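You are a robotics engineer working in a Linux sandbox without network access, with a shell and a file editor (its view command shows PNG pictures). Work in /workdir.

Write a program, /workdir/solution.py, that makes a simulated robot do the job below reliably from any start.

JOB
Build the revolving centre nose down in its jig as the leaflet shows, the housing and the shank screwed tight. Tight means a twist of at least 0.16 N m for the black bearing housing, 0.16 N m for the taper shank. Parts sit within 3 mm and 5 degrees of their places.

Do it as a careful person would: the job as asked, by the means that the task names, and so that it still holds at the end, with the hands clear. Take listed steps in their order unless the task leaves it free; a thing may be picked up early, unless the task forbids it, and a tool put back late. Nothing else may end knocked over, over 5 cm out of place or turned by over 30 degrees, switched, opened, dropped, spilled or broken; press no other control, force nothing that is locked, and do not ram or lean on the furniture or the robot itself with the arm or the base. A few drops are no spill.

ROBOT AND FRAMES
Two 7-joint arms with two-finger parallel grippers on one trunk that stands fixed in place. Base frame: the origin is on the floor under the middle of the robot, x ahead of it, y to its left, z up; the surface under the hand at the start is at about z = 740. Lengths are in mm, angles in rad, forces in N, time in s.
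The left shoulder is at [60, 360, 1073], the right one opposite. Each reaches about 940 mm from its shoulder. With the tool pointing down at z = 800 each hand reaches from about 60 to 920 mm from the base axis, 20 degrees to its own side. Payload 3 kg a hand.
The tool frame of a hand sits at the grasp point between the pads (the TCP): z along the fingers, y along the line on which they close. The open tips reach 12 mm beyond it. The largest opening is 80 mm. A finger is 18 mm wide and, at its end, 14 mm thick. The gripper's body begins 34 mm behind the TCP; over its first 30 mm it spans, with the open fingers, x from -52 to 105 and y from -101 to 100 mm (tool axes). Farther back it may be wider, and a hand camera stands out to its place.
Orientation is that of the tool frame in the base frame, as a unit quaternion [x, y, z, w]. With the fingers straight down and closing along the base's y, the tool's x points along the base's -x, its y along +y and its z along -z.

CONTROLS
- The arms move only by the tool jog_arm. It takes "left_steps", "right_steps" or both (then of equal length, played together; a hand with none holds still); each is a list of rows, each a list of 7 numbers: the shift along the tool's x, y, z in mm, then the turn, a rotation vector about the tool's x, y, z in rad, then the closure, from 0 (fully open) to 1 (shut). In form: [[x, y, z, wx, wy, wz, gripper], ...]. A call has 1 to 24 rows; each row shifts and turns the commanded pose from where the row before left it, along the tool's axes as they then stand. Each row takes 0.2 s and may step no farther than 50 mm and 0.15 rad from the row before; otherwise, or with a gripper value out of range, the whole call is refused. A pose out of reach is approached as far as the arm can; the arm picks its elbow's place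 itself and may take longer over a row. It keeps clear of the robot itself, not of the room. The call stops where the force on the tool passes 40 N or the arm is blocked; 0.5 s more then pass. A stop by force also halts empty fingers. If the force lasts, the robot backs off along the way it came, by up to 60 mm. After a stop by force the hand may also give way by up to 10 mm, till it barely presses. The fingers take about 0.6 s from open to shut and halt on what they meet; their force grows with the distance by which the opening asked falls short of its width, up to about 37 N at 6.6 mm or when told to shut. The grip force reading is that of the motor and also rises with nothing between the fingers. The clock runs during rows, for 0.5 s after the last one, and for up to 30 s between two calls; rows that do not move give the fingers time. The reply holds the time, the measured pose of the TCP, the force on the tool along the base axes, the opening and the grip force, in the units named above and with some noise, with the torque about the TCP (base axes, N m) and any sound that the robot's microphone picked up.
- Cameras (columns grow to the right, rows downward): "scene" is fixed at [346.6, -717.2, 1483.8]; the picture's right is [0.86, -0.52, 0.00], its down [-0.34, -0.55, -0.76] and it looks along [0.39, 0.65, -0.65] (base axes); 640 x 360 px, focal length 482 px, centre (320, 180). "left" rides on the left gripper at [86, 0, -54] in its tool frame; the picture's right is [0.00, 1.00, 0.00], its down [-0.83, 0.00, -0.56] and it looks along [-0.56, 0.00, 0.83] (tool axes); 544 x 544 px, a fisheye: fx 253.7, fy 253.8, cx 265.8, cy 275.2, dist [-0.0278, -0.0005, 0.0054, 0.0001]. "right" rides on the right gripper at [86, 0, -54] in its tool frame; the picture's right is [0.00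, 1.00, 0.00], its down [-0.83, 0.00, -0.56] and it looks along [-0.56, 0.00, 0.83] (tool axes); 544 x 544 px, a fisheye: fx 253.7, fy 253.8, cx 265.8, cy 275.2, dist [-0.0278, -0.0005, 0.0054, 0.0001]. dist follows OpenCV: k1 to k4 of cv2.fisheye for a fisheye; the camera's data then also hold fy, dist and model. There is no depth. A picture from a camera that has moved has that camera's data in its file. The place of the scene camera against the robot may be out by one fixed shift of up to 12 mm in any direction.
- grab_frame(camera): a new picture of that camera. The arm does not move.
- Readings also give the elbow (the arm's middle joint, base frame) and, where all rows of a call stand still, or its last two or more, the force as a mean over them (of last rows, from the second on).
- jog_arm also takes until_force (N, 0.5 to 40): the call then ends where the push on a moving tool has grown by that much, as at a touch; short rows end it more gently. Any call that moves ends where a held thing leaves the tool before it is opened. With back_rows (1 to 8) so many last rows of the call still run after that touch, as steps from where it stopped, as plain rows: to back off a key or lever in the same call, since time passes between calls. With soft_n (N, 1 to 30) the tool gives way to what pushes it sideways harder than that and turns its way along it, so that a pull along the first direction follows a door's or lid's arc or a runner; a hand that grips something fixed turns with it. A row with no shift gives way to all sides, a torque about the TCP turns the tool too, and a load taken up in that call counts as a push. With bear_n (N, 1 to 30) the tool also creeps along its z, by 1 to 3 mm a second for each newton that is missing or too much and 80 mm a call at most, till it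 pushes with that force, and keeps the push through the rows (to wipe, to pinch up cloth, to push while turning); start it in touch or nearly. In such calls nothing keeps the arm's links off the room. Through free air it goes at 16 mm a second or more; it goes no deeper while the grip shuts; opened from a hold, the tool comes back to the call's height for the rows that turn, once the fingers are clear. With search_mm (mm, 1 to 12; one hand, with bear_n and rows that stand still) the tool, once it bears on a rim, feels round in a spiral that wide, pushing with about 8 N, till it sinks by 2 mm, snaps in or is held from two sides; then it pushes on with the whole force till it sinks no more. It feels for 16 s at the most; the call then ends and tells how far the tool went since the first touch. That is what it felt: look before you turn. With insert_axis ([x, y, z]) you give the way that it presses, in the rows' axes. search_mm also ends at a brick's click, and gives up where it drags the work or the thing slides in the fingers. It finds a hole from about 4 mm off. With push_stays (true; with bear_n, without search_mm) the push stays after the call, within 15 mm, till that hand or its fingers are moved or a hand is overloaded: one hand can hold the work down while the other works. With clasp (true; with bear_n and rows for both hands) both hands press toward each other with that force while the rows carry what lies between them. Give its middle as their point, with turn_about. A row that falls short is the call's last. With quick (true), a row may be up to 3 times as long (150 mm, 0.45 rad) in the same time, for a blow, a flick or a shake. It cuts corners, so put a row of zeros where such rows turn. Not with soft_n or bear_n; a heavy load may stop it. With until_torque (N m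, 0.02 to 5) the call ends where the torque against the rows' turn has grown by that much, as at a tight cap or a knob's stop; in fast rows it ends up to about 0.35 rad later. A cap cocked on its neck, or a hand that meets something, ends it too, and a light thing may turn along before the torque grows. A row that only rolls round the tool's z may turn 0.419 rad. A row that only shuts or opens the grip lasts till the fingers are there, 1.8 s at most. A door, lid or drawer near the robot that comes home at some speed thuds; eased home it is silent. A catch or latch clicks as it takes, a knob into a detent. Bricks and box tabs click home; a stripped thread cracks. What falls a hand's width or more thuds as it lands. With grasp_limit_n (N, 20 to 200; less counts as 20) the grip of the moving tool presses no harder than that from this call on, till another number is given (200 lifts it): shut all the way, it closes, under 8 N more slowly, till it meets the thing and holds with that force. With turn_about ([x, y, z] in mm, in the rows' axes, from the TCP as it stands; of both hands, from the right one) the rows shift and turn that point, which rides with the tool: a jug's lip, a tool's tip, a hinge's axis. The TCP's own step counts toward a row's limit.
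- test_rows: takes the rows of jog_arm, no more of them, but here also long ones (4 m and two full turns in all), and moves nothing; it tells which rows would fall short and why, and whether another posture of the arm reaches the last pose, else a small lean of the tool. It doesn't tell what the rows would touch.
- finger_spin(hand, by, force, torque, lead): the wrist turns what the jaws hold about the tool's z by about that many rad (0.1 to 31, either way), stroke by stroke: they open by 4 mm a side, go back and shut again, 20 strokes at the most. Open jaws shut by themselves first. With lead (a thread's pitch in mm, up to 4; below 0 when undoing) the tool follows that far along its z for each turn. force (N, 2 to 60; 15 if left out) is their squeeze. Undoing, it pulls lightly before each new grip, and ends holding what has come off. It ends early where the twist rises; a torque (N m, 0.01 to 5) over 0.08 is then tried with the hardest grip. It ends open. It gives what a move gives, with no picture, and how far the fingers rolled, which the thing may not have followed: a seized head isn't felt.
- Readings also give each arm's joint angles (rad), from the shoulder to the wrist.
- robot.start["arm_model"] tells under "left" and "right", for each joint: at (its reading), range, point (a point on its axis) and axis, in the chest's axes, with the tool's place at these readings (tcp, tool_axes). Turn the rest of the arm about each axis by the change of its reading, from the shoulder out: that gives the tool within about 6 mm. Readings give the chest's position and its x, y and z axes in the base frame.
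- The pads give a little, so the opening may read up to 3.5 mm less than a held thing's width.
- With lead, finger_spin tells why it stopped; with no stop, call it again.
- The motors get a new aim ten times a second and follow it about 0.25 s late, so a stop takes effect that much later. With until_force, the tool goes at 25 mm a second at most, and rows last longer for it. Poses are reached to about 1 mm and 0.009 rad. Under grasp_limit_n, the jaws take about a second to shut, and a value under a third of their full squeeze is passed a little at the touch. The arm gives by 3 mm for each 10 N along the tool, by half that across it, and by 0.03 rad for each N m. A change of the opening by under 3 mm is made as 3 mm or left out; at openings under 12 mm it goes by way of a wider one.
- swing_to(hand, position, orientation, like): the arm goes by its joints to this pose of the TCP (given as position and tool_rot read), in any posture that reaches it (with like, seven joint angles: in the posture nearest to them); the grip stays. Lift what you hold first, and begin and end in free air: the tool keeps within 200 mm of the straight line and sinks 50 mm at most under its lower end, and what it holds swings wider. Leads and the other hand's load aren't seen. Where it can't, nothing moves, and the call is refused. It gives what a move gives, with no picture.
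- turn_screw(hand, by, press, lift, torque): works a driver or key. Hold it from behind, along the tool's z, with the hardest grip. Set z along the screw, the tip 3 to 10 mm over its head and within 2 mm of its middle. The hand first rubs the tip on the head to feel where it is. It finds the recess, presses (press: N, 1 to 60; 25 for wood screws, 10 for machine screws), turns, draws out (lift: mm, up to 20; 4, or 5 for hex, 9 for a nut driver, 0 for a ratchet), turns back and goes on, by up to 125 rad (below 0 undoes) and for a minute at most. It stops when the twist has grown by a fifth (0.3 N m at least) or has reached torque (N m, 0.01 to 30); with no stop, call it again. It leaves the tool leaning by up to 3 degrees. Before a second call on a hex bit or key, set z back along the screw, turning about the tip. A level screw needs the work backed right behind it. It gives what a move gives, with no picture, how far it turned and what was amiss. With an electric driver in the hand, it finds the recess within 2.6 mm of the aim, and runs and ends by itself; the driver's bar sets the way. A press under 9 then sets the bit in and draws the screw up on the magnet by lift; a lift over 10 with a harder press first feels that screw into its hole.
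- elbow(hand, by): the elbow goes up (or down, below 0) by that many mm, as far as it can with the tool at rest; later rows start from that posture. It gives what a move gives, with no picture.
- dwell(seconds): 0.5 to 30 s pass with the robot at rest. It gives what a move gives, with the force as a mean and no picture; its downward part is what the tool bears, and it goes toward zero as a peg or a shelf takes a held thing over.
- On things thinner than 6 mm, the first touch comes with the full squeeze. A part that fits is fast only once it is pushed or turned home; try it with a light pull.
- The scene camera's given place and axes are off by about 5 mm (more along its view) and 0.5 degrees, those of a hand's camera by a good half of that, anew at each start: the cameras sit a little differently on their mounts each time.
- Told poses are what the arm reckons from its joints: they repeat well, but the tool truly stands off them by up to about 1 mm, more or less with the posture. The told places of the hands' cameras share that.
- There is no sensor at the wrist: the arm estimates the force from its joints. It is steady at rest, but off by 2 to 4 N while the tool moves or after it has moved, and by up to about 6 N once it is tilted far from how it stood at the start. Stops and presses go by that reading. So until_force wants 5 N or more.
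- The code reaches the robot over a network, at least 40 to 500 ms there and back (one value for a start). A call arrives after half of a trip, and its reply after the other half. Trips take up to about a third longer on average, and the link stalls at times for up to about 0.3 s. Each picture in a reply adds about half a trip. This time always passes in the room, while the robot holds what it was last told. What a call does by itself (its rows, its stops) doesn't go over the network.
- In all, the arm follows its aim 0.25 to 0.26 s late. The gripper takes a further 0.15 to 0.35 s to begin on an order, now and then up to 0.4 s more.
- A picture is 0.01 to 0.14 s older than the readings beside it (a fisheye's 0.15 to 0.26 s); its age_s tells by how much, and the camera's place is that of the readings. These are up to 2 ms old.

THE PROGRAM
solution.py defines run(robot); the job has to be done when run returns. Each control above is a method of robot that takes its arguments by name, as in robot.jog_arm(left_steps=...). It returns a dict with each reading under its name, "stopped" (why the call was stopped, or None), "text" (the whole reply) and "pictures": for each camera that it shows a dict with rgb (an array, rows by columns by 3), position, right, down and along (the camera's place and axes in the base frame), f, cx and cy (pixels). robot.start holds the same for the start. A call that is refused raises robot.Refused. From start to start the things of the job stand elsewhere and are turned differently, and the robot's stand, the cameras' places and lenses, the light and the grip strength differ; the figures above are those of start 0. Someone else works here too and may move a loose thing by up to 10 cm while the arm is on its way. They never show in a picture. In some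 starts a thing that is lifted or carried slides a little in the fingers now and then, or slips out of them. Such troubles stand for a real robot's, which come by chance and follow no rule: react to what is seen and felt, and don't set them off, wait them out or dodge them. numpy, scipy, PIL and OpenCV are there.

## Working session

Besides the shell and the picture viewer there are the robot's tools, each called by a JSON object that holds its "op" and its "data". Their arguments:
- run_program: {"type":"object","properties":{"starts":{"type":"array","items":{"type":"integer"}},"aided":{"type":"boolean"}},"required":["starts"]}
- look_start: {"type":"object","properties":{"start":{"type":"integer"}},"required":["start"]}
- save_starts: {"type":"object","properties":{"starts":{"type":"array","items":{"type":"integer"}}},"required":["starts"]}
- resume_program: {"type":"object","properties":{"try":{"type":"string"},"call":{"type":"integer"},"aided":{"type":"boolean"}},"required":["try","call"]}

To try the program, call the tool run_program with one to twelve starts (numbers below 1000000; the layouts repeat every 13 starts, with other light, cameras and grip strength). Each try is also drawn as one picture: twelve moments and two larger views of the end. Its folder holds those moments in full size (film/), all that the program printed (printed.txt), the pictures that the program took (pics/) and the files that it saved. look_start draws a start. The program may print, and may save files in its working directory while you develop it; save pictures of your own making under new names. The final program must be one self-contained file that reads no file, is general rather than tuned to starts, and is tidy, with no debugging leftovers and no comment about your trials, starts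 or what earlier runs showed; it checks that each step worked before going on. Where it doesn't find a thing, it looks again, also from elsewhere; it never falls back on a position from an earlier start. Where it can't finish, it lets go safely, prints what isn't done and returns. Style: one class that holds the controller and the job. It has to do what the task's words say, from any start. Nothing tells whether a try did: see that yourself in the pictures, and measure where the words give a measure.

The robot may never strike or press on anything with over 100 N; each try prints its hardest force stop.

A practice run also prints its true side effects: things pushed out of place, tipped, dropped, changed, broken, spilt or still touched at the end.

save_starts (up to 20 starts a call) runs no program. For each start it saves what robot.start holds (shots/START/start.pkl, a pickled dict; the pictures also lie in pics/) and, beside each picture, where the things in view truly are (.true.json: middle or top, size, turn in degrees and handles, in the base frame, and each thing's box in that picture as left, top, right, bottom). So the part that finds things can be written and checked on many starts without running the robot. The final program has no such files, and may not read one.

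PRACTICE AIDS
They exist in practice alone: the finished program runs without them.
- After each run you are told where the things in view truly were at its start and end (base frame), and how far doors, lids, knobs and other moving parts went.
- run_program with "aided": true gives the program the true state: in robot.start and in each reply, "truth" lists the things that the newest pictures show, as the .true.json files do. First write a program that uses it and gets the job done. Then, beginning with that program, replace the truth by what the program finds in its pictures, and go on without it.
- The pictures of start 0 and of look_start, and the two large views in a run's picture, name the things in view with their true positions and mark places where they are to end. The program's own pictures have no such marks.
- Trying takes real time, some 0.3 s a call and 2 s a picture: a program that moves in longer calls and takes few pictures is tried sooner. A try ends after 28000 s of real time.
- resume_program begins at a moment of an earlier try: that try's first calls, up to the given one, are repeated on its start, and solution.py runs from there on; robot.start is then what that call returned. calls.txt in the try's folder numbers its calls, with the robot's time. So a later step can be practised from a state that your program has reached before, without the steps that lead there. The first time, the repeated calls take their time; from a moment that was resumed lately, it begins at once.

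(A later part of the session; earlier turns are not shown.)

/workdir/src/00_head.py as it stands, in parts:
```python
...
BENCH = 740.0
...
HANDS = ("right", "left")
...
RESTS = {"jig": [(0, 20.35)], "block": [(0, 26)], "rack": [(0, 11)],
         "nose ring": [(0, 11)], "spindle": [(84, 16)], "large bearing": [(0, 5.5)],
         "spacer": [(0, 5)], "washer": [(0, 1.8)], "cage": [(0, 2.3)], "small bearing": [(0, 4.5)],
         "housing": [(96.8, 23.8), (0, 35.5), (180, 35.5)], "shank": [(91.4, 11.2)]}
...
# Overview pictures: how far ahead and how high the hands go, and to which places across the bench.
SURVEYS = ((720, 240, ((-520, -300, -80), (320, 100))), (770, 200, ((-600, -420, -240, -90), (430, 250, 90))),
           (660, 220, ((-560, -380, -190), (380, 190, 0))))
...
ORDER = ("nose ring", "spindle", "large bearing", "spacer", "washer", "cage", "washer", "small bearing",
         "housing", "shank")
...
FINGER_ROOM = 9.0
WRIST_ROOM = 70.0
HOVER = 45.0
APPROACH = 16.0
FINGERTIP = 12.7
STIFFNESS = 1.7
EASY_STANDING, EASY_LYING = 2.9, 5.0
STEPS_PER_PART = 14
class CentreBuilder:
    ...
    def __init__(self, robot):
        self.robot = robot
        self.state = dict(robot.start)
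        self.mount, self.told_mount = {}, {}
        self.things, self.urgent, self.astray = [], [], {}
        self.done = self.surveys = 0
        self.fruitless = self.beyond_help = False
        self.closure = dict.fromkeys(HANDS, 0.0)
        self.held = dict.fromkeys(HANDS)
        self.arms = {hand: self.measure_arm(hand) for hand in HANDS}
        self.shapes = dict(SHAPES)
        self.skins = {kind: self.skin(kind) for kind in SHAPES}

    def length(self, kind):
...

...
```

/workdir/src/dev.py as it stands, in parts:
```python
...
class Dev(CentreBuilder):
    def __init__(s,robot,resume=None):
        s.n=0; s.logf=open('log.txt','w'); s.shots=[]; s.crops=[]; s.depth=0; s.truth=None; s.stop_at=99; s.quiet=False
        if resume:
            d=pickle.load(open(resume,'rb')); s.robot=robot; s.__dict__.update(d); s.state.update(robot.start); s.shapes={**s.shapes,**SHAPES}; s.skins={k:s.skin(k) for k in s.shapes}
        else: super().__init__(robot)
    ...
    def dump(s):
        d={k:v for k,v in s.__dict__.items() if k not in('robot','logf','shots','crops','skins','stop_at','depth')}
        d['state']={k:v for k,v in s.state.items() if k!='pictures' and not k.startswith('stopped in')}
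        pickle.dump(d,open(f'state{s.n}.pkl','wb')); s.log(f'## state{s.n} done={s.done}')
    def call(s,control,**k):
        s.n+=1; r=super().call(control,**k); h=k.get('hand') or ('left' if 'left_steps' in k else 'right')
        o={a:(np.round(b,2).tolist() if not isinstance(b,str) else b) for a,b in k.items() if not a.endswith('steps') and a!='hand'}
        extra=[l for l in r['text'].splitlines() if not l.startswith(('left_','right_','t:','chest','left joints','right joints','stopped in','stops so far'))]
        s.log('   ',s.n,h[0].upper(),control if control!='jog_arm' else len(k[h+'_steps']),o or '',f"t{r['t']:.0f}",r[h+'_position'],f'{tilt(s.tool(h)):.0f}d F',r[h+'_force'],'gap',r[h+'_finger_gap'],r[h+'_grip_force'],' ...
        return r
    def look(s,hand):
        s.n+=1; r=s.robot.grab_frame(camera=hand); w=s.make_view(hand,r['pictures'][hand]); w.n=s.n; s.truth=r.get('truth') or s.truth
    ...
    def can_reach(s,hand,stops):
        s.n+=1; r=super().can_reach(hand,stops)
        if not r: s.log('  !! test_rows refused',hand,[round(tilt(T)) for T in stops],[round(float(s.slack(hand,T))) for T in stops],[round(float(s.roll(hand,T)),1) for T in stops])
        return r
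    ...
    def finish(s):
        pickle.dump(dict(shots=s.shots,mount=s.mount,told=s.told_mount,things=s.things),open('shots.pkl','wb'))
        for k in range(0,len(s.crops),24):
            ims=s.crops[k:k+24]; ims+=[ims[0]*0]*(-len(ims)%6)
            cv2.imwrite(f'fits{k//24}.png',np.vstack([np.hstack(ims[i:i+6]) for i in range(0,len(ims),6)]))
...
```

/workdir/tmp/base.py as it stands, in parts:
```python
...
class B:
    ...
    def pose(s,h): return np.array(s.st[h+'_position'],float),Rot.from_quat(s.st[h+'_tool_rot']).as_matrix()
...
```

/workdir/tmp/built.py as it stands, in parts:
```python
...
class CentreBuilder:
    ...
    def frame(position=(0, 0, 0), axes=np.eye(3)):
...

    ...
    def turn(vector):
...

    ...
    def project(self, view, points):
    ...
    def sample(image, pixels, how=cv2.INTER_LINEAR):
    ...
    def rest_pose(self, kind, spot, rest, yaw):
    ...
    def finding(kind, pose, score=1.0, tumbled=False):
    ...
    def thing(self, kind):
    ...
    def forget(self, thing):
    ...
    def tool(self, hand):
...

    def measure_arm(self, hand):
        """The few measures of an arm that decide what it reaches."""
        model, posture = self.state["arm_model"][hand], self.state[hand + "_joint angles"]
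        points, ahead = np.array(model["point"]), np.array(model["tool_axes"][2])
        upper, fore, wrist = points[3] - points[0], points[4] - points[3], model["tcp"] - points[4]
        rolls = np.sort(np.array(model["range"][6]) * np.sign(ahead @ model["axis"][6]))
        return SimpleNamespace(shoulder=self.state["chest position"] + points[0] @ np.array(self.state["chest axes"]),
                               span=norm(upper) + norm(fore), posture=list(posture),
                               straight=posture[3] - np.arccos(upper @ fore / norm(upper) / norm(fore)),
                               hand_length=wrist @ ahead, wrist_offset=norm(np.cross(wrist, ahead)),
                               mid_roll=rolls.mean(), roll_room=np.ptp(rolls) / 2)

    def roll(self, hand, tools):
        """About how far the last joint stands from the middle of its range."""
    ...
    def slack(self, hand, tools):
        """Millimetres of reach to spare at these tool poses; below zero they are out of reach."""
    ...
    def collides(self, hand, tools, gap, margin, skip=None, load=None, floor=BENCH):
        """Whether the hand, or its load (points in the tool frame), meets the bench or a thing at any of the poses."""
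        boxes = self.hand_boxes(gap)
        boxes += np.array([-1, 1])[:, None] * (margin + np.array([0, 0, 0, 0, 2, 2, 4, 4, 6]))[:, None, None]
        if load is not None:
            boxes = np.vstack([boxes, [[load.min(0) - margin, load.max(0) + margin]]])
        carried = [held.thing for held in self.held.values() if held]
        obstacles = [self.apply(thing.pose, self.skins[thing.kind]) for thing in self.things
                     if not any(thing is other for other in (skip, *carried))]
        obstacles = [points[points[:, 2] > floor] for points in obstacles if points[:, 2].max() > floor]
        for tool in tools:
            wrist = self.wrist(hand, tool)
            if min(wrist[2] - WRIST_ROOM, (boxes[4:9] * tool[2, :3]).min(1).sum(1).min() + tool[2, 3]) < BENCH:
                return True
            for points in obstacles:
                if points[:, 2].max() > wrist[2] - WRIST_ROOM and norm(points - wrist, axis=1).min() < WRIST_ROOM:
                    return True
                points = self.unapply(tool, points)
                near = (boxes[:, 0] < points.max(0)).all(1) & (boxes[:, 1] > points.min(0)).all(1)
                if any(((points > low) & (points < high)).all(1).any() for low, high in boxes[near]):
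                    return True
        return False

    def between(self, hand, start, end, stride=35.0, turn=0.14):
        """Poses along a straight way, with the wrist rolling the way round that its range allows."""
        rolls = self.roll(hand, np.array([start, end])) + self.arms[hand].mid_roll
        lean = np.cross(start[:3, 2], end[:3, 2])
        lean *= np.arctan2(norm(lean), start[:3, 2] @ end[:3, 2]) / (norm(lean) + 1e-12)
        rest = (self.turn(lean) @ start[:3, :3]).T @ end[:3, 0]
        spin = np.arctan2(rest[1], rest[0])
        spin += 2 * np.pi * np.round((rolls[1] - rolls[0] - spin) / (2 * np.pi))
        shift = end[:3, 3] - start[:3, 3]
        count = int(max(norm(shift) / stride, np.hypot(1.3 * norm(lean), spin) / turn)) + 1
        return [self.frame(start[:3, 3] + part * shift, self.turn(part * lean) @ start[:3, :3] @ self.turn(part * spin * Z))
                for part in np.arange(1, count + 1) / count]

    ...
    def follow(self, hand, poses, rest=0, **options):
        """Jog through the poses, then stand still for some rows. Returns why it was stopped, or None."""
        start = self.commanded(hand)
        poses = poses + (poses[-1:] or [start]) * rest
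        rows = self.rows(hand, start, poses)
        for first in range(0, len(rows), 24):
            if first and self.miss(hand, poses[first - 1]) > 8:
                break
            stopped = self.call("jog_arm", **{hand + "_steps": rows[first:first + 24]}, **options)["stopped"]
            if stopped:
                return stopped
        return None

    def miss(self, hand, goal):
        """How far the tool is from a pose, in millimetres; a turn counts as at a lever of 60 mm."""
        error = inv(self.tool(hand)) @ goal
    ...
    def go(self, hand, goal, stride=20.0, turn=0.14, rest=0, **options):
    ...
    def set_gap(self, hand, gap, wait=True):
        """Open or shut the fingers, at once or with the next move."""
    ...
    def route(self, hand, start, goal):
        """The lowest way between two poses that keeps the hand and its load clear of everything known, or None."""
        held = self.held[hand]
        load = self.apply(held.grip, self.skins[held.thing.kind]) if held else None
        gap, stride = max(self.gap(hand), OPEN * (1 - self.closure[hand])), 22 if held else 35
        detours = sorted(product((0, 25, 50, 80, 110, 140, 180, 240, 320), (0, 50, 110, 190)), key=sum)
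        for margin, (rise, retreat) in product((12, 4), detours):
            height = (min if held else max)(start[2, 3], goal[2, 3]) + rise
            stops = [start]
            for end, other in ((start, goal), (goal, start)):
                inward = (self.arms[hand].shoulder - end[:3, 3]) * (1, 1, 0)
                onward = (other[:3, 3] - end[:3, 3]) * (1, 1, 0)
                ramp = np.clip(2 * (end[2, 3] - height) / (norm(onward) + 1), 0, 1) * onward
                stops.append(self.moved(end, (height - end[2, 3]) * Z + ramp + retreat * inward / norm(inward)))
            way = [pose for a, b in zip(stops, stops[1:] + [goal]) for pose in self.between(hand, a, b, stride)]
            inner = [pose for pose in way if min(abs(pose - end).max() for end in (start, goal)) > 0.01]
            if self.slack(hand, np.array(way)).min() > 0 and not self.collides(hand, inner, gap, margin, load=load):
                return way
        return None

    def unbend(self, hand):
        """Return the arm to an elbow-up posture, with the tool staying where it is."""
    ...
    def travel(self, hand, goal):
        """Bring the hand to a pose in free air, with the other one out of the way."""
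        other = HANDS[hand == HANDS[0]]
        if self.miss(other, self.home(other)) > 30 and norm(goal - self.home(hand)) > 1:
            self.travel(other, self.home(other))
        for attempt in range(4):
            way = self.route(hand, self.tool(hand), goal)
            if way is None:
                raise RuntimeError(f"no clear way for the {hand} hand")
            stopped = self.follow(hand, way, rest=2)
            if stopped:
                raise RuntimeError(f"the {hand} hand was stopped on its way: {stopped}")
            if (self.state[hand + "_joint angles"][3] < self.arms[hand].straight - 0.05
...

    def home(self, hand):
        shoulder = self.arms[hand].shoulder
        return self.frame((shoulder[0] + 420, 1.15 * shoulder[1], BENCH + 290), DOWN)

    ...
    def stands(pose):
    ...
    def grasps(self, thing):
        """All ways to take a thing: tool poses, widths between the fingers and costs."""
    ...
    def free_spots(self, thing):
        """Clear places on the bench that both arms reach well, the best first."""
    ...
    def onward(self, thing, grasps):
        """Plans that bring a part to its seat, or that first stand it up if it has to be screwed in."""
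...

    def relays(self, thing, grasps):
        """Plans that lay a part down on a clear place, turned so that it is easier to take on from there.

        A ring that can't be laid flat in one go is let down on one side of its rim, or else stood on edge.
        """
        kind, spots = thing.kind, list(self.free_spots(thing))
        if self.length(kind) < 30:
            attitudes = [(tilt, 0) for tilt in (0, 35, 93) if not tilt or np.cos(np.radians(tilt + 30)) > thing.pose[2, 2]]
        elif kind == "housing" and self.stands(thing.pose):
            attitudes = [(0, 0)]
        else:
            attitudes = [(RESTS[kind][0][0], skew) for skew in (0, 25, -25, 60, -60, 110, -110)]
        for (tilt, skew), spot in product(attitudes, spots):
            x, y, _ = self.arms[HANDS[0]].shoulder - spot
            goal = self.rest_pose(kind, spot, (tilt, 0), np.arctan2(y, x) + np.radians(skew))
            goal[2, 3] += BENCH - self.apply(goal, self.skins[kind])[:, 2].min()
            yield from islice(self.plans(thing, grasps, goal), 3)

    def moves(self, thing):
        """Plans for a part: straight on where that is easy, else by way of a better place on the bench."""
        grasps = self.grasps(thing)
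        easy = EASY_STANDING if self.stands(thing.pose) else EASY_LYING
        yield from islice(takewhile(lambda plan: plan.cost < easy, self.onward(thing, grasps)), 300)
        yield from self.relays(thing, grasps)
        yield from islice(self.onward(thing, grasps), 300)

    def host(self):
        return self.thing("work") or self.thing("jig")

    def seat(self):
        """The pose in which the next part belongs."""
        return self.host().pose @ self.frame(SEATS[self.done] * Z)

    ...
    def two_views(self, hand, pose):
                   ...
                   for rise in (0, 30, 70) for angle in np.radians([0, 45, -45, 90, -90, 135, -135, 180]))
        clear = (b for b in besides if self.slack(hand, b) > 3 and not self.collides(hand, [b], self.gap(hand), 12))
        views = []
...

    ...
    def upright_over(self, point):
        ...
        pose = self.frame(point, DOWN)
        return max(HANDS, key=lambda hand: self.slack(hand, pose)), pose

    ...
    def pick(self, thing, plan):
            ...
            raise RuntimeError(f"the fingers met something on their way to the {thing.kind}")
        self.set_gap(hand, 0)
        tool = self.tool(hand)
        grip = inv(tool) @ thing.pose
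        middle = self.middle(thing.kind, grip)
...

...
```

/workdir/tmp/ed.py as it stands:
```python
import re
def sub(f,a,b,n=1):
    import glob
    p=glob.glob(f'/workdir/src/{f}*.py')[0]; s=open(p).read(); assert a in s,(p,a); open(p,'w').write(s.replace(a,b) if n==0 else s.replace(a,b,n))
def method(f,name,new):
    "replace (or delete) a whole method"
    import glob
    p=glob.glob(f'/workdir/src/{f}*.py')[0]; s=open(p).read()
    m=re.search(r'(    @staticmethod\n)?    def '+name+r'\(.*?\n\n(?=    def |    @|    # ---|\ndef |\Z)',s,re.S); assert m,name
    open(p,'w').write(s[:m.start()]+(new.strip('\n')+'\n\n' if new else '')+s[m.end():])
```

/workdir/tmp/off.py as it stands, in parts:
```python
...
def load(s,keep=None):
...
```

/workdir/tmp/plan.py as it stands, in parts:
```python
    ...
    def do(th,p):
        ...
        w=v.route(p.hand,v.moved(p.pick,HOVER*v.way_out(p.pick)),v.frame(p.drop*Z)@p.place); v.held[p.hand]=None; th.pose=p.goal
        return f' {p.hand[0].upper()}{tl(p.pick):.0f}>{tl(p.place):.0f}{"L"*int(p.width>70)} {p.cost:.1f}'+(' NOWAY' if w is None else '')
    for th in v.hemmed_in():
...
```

View /workdir/tmp/a.png

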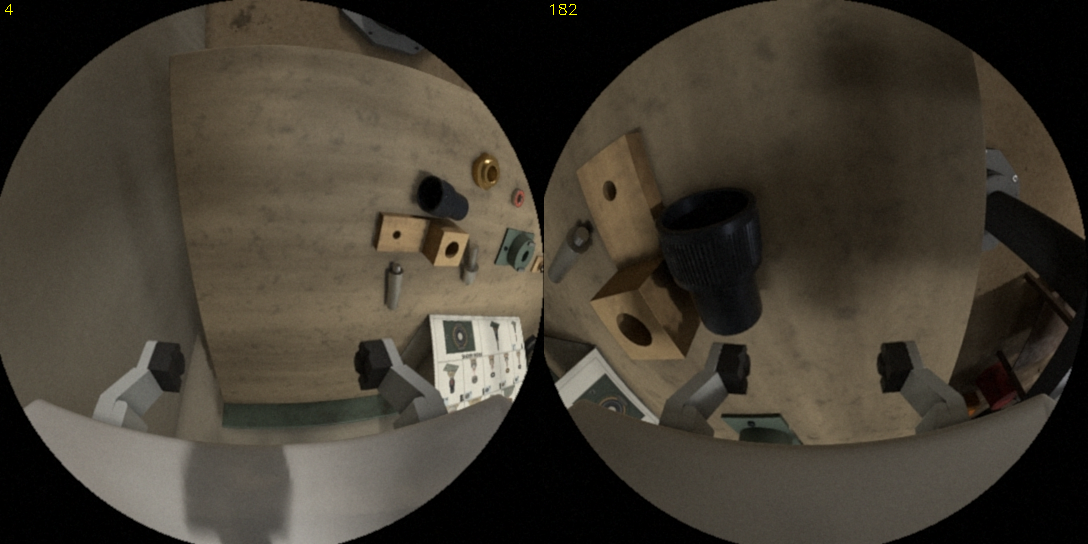

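```bash
cd /workdir; cd tmp; python3 - <<'E'
import cv2,numpy as np
ims=[]
for s in range(13):
    row=[cv2.resize(cv2.imread(f'/workdir/shots/{s}/pics/000_{h}.png')[:400],(232,170),interpolation=cv2.INTER_AREA) for h in('right','left')]
    im=np.hstack(row); im=(255*np.clip(im/180.,0,1)**.7).astype(np.uint8); cv2.putText(im,str(s),(2,14),0,.5,(0,255,255),1); ims.append(im)
ims+=[ims[0]*0]*2
cv2.imwrite('a.png',np.vstack([np.hstack(ims[i:i+3]) for i in range(0,15,3)]))
E
python3 - <<'E'
import pickle,glob,re
from types import SimpleNamespace
for r in sorted(glob.glob('/workdir/runs/01[36]*')):
  L=[]
  for f in glob.glob(r+'/state*.pkl'):
    s=pickle.load(open(f,'rb'))['state']
    for h in('left','right'): L.append((abs(s[h+'_joint angles'][4]),h,s[h+'_position'],s[h+'_joint angles'],s[h+'_elbow']))
  print(r[-11:],max(L)[1:])
print(s['arm_model']['right'])
E
```

```text
/013_start0 ('right', [630.3, -248.6, 835.2], [-1.236, 1.351, 1.182, 2.21, -2.304, 0.483, 0.932], [235.9, -632.0, 1110.9])
/013_start1 ('right', [596.6, -350.1, 853.3], [-1.569, 1.395, 1.258, 2.464, -2.656, 0.787, -1.763], [139.0, -675.0, 1103.0])
/013_start2 ('left', [720.2, 367.5, 922.8], [-0.824, 0.777, 0.983, 1.726, -0.738, 1.047, -0.316], [283.1, 499.9, 1266.0])
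016_start12 ('right', [617.6, -235.1, 836.0], [-1.26, 1.41, 1.21, 2.26, -2.332, 0.559, 0.929], [230.0, -637.9, 1094.9])
/016_start2 ('right', [622.4, -106.3, 834.8], [0.401, 0.531, 0.065, 2.007, 2.412, 0.213, -2.615], [269.9, -265.0, 1304.0])
/016_start3 ('right', [530.1, -305.1, 802.4], [-1.517, 1.325, 1.124, 2.602, -2.876, 0.866, -1.508], [151.1, -671.0, 1114.9])
/016_start5 ('left', [627.3, -17.7, 836.6], [-0.393, 1.1, 0.916, 1.806, -2.138, 0.185, 1.134], [366.1, 416.1, 1172.0])
{'at': [0.11729, 0.0562, 0.0836, 2.02301, -0.00524, 1.06273, 0.20351], 'range': [[-2.86234, 2.86234], [-1.72788, 1.72788], [-2.86234, 2.86234], [0.10472, 3.03687], [-2.86234, 2.86234], [-0.57596, 3.12414], [-3.64774, 2.07694]], 'point': [[60.0, -360.0, 0.0], [60.0, -360.0, 0.0], [77.6, -357.9, 315.5], [158.3, -341.5, 310.9], [526.3, -266.1, 196.1], [526.3, -266.1, 196.1], [612.5, -248.3, 89.1]], 'axis': [[0.0, 0.0, 1.0], [-0.117, 0.9931, 0.0], [0.0558, 0.0066, 0.9984], [-0.1994, 0.9799, 0.0047], [0.8556, 0.1764, -0.4866], [-0.2019, 0.9794, 0.0], [-0.0002, 0.0, -1.0]], 'slides': [False, False, False, False, False, False, False], 'tcp': [612.4, -248.3, -10.9], 'tool_axes': [[-1.0, 0.0002, 0.0002], [0.0002, 1.0, 0.0], [-0.0002, 0.0, -1.0]]}
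```

View /workdir/tmp/a.png

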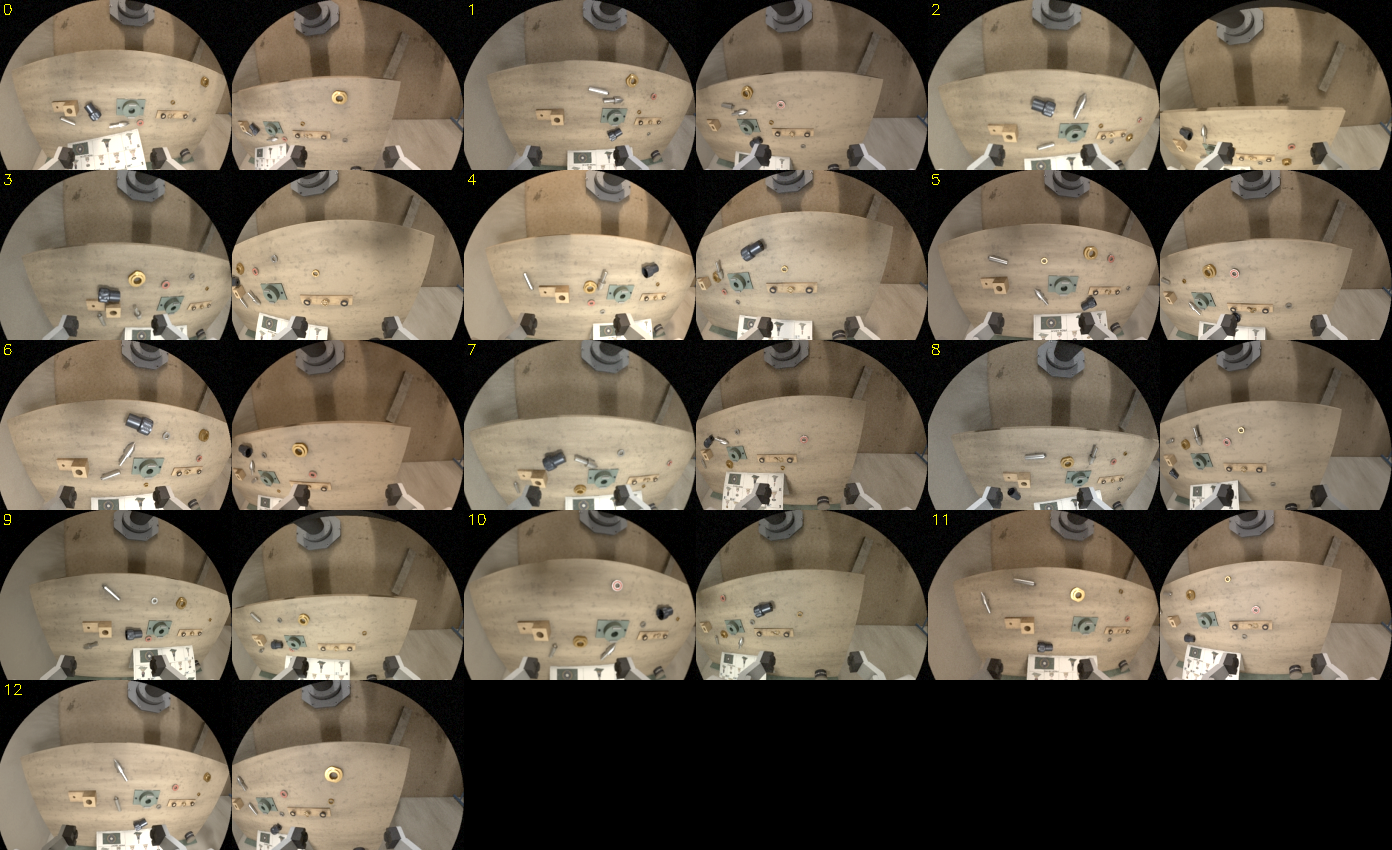

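```bash
cd /workdir/tmp && export OMP_NUM_THREADS=1 && cat > e3.py <<'E'
from ed import *
sub('10','''    @staticmethod
    def apply(''','''    @staticmethod
    def dot(a, b):
        return np.einsum("...i,...i->...", a, b)

    @staticmethod
    def unit(vectors):
        return vectors / (norm(vectors, axis=-1, keepdims=True) + 1e-12)

    @staticmethod
    def apply(''')
method('40','measure_arm','''
    def measure_arm(self, hand):
        """The few measures of an arm that decide what it reaches."""
        model, angles = self.state["arm_model"][hand], list(self.state[hand + "_joint angles"])
        points, ahead = np.array(model["point"]), np.array(model["tool_axes"][2])
        upper, fore, wrist = points[3] - points[0], points[4] - points[3], model["tcp"] - points[4]
        rolls = np.sort(np.array(model["range"][6]) * np.sign(ahead @ model["axis"][6]))
        return SimpleNamespace(shoulder=self.state["chest position"] + points[0] @ np.array(self.state["chest axes"]),
                               upper=norm(upper), fore=norm(fore), crook=np.arccos(self.unit(fore) @ model["axis"][4]),
                               elbow_up=angles, straight=angles[3] - np.arccos(self.unit(upper) @ self.unit(fore)),
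                               hand_length=wrist @ ahead, wrist_offset=norm(np.cross(wrist, ahead)),
                               mid_roll=rolls.mean(), roll_room=np.ptp(rolls) / 2)
''')
method('40','roll','')
method('40','wrist','')
method('40','slack','''
    def posture(self, hand, tools):
        """About how the arm stands at these tool poses with its elbow up.

        It gives the wrist's place, the reach to spare (slack), how far the forearm is twisted, the hand bent away
        from it and the last joint rolled from the middle of its range.
        """
        arm, ahead = self.arms[hand], tools[..., :3, 2]
        flange = tools[..., :3, 3] - arm.hand_length * ahead - arm.shoulder
        forearm, aside = self.unit(flange), 0
        for _ in range(3):
            aside = self.unit(aside + 0.9 * self.unit(self.dot(forearm, ahead)[..., None] * ahead - forearm))
            wrist = flange + arm.wrist_offset * aside
            reach = norm(wrist, axis=-1, keepdims=True)
            dip = arm.crook + np.arccos(np.clip((reach ** 2 + arm.fore ** 2 - arm.upper ** 2) / (2 * reach * arm.fore), -1, 1))
            level = self.unit(np.cross(wrist, Z))
            forearm = (np.cos(dip) * wrist + np.sin(dip) * np.cross(wrist, level)) / reach
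        roll = np.arctan2(-self.dot(aside, tools[..., :3, 1]), self.dot(aside, tools[..., :3, 0]))
        return SimpleNamespace(
            wrist=arm.shoulder + wrist, slack=arm.upper + arm.fore - reach[..., 0],
            twist=abs(np.arctan2(self.dot(ahead, level), self.dot(ahead, np.cross(forearm, level)))),
            bend=np.arccos(np.clip(self.dot(ahead, forearm), -1, 1)),
            roll=(roll - arm.mid_roll + np.pi) % (2 * np.pi) - np.pi)

    def strain(self, hand, tools):
        """How awkward these tool poses are for the arm; infinite out of reach and where the elbow would swing out."""
        arm, upright = self.posture(hand, tools), -tools[..., 2, 2]
        cost = (2 * np.arccos(np.clip(upright, -1, 1)) ** 2 + 0.3 * (upright < 0.999) + 0.3 * (arm.roll / 2.5) ** 4
                + 6 / (np.maximum(arm.slack, 0) + 3) + 0.4 * (arm.twist / 1.6) ** 4)
        fine = ((arm.slack > 3) & (arm.twist < 1.8) & (arm.bend > 0.25) & (upright > 0.45)
                & (abs(arm.roll) < self.arms[hand].roll_room - 0.15) & (abs(arm.wrist[..., 1]) < WIDEST_WRIST))
        return np.where(fine, cost, np.inf)
''')
method('50','strain','')
sub('00','WRIST_ROOM = 70.0\n','WRIST_ROOM = 70.0\nWIDEST_WRIST = 580.0\n')
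sub('40','''        for tool in tools:
            wrist = self.wrist(hand, tool)
''','''        for tool, wrist in zip(tools, self.posture(hand, np.reshape(tools, (-1, 4, 4))).wrist):
''')
sub('40','rolls = self.roll(hand, np.array([start, end])) + self.arms[hand].mid_roll','rolls = self.posture(hand, np.array([start, end])).roll')
sub('40','''            if self.slack(hand, np.array(way)).min() > 0 and not self.collides(hand, inner, gap, margin, load=load):
                return way''','''            arm = self.posture(hand, np.array([start, *way]))
            if (arm.slack.min() > min(0, arm.slack[0] - 2) and arm.twist.max() < max(twist, arm.twist[0] + 0.2)
                    and not self.collides(hand, inner, gap, margin, load=load)):
                return way''')
sub('40','for margin, (rise, retreat) in product((12, 4), detours):','for (margin, twist), (rise, retreat) in product(((12, 2.0), (4, 2.0), (1, 3.2)), detours):')
method('40','unbend','''
    def mind_elbow(self, hand):
        """Bring the elbow back up if it has swung out or through its stretched position. The tool stays."""
        arm = self.arms[hand]
        if self.state[hand + "_joint angles"][3] < arm.straight - 0.05:
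            self.call("swing_to", hand=hand, position=self.state[hand + "_position"],
                      orientation=self.state[hand + "_tool_rot"], like=arm.elbow_up)
        elif abs(self.state[hand + "_elbow"][1]) > WIDEST_WRIST:
            self.call("elbow", hand=hand, by=100)
''')
sub('40','''            if stopped:
                raise RuntimeError(f"the {hand} hand was stopped on its way: {stopped}")
            if (self.state[hand + "_joint angles"][3] < self.arms[hand].straight - 0.05
                    or attempt and self.miss(hand, goal) > 4):
                self.unbend(hand)
''','''            self.mind_elbow(hand)
            if stopped:
                raise RuntimeError(f"the {hand} hand was stopped on its way: {stopped}")
''')
sub('40','for attempt in range(4):','for _ in range(4):')
sub('40','1.15 * shoulder[1]','1.08 * shoulder[1]')
sub('60','self.slack(hand, b) > 3 and','self.strain(hand, b) < np.inf and')
sub('60','key=lambda hand: self.slack(hand, pose))','key=lambda hand: self.posture(hand, pose).slack)')
sub('00','((-600, -420, -240, -90), (430, 250, 90))','((-550, -400, -240, -90), (430, 260, 110))')
method('60','twist','''
    def roll(self, hand, angle, **options):
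        return self.go(hand, self.tool(hand) @ self.frame(axes=self.turn(angle * Z)), **options)
''')
sub('60','''                self.set_gap(hand, 0)
                tight = self.twist(hand, test)
''','''                self.roll(hand, -0.5 * (self.posture(hand, self.tool(hand)).roll > 0))
                self.set_gap(hand, 0)
                tight = "torque" in (self.roll(hand, 0.2, turn=0.02, until_torque=test) or "")
''')
method('50','relays','''
    def relays(self, thing, grasps):
        """Plans that lay a part down on a clear place, turned so that it is easier to take on from there.

        A ring that can't be laid flat in one go is let down on one side of its rim, or else stood on edge.
        """
        kind, spots = thing.kind, list(self.free_spots(thing))
        if self.length(kind) < 30:
            attitudes = [(0, 0)] + [(tilt, skew) for tilt in (35, 93) for skew in (90, -90)
                                    if np.cos(np.radians(tilt + 30)) > thing.pose[2, 2]]
        elif kind == "housing" and self.stands(thing.pose):
            attitudes = [(0, 0)]
        else:
            attitudes = [(RESTS[kind][0][0], skew) for skew in (-100, 100, -130, 130, -70, 70, 180, -35, 35, 0)]
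        doubtful = []
        for (tilt, skew), spot in product(attitudes, spots):
            x, y, _ = self.arms[HANDS[0]].shoulder - spot
            goal = self.rest_pose(kind, spot, (tilt, 0), np.arctan2(y, x) + np.radians(skew))
            goal[2, 3] += BENCH - self.apply(goal, self.skins[kind])[:, 2].min()
            plans = list(islice(self.plans(thing, grasps, goal), 3))
            if plans and self.length(kind) > 30 and not self.leads_on(thing, goal):
                doubtful += plans
            else:
                yield from plans
        yield from doubtful

    def leads_on(self, thing, pose):
        """Whether the next part could be taken on from this pose."""
        future, laid = copy(self), self.finding(thing.kind, pose)
        future.forget(thing)
        return thing.kind != ORDER[self.done] or any(future.onward(laid, future.grasps(laid)))
''')
sub('00','EASY_STANDING, EASY_LYING = 2.9, 5.0','EASY_STANDING, EASY_LYING = 3.2, 6.0')
p='/workdir/src/dev.py'; s=open(p).read()
s=s.replace("[round(float(s.slack(hand,T))) for T in stops],[round(float(s.roll(hand,T)),1) for T in stops])","s.posture(hand,np.array(stops)).slack,s.posture(hand,np.array(stops)).roll)")
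s=s.replace("        return r\n    def look","        A=s.posture(h,s.tool(h)); s.arm_log.append((s.n,h,r[h+'_joint angles'],r[h+'_elbow'],tilt(s.tool(h)),A.slack,A.twist,np.pi-A.bend,A.roll+s.arms[h].mid_roll))\n        return r\n    def look")
s=s.replace("s.n=0; s.logf","s.n=0; s.arm_log=[]; s.logf").replace("'skins','stop_at'","'skins','arm_log','stop_at'").replace("        for k in range(0,len(s.crops),24):","        pickle.dump(s.arm_log,open('arm.pkl','wb'))\n        for k in range(0,len(s.crops),24):")
open(p,'w').write(s)
E
python3 e3.py; python3 - <<'E'
p='plan.py'; s=open(p).read()
s=s.replace("{p.cost:.1f}'+","{p.cost:.1f}'+(f' tw{tw:.1f}' if w and (tw:=v.posture(p.hand,np.array(w)).twist.max())>1.5 else '')+")
open(p,'w').write(s)
E
(python3 plan.py 1 2 3 4 5 6 > o1.txt 2>&1 & python3 plan.py 7 8 9 10 11 12 > o2.txt 2>&1; wait); cat o1.txt o2.txt
python3 - <<'E'
from off import *
for s in (3,12,6):
    v,W,T=load(s,('survey','start'))
    for w in W[:2]:
        xs=np.arange(380,620,4.); P=np.stack([xs,0*xs+w.tool[1,3],0*xs+740],1); c=v.sample(w.colour,v.project(w,P[None]))[0,:,0]; print(s,xs[np.diff(c).argmax()]+2,end='; ')
E
```

```text
1 17s |nos R0>0 0.2|spi R45>-40 3.6|lar R0>0 0.2|spa R0>0 0.6|was NONE|cag R40>40 3.4 R0>0 0.2|was R25>25 1.8|sma NONE|hou R17>-8L 3.7 R52>-45 3.7 R0>0 0.1|sha R41>-50 3.8 R0>0 0.5
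2 14s  early wash NONE early cage NONE|nos L55>55 5.6 R0>0 0.5|spi R-1>-1 0.4 R44>-40 3.0|lar L45>45 3.5 R0>0 0.4|spa R25>25 1.8|was NONE|cag NONE|was NONE|sma NONE|hou R52>-45 4.2 tw1.6 R0>0 0.4|sha R12>2 1.4 R46>-45 3.6 R0>0 0.8
3 16s  early wash NONE|nos R0>0 0.4|spi R28>-60 4.4|lar R0>0 0.4|spa R25>25 1.9|was NONE|cag NONE|was NONE|sma R0>0 0.4|hou R2>2 1.0 R52>-45 3.7 R0>0 0.4|sha R1>1 0.7 R46>-45 3.5 R0>0 0.8
4 12s |nos R0>0 0.6 R0>0 0.2|spi R30>-55 3.8|lar R0>0 0.4|spa R15>15 1.3|was NONE|cag R40>40 3.4 R0>0 0.2|was R25>25 1.9|sma R25>25 2.0|hou R52>-45 3.8 R0>0 0.1|sha R32>-60 4.8 R0>0 0.5
5 38s  early hous R48>-7L 4.7|nos R0>0 0.1|spi R-8>-2 1.1 R44>-40 3.0|lar R0>0 0.1|spa R0>0 0.1|was NONE|cag NONE|was R15>15 1.4|sma NONE|hou L52>-45 4.3 tw1.9 R0>0 0.1|sha R8>2 0.8 R46>-45 3.6 R0>0 0.5
6 11s  early cage NONE|nos R0>0 0.2|spi R35>-50 3.5|lar R15>15 1.3|spa R20>20 2.3|was NONE|cag NONE|was R15>15 1.4|sma R0>0 0.1|hou R52>-45 4.1 tw1.6 R0>0 0.1|sha R1>1 0.2 R46>-45 3.5 R0>0 0.5
7 15s |nos R0>0 0.8|spi R-24>60 4.4|lar R30>30 2.3|spa NONE|was NONE|cag R45>45 4.2 R0>0 0.1|was R15>15 1.4|sma R0>0 0.1|hou R52>-45 3.9 R0>0 0.1|sha R6>6 1.7 R46>-45 3.5 R0>0 0.4
8 19s  early wash NONE|nos R0>0 0.4|spi R34>-50 3.4|lar R15>15 1.3|spa R15>15 1.5|was NONE|cag NONE|was NONE|sma NONE|hou R-13>-13 1.4 R52>-45 3.8 R0>0 0.4|sha R1>1 0.3 R46>-45 3.5 R0>0 0.8
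9 19s  early larg R15>15 2.1 early wash NONE|nos R0>0 0.5|spi R39>-45 3.2|lar R0>0 0.4|spa L40>40 3.1 tw1.6 R0>0 0.4|was NONE|cag NONE|was NONE|sma R0>0 0.3|hou R2>2 0.2 R52>-45 3.7 R0>0 0.4|sha R41>-50 3.5 R0>0 0.8
10 14s |nos R0>0 0.3|spi R-24>-21 2.5 R44>-40 3.0|lar R0>0 0.1|spa L40>40 3.0 R15>15 1.3|was NONE|cag NONE|was R25>25 1.8|sma R0>0 0.5|hou R2>2 0.3 R52>-45 3.7 R0>0 0.1|sha R-14>-14 1.3 R46>-45 3.5 R0>0 0.5
11 14s  early smal NONE|nos R0>0 0.1|spi R39>-45 3.1|lar R20>20 1.8|spa R0>0 0.2|was NONE|cag NONE|was R25>25 1.9|sma NONE|hou R20>2 1.6 R52>-45 3.7 R0>0 0.1|sha R46>-45 3.6 R0>0 0.5
12 13s |nos R0>0 0.2|spi R44>-40 3.0|lar R0>0 0.1|spa R20>20 1.8|was R30>30 2.5|cag R20>20 1.7|was R10>10 1.1|sma R-5>-5 1.1|hou R-33>-7L 3.5 R52>-45 3.7 R0>0 0.1|sha R1>1 0.2 R46>-45 3.6 R0>0 0.4
3 530.0; 3 522.0; 12 530.0; 12 530.0; 6 530.0; 6 530.0; 
```

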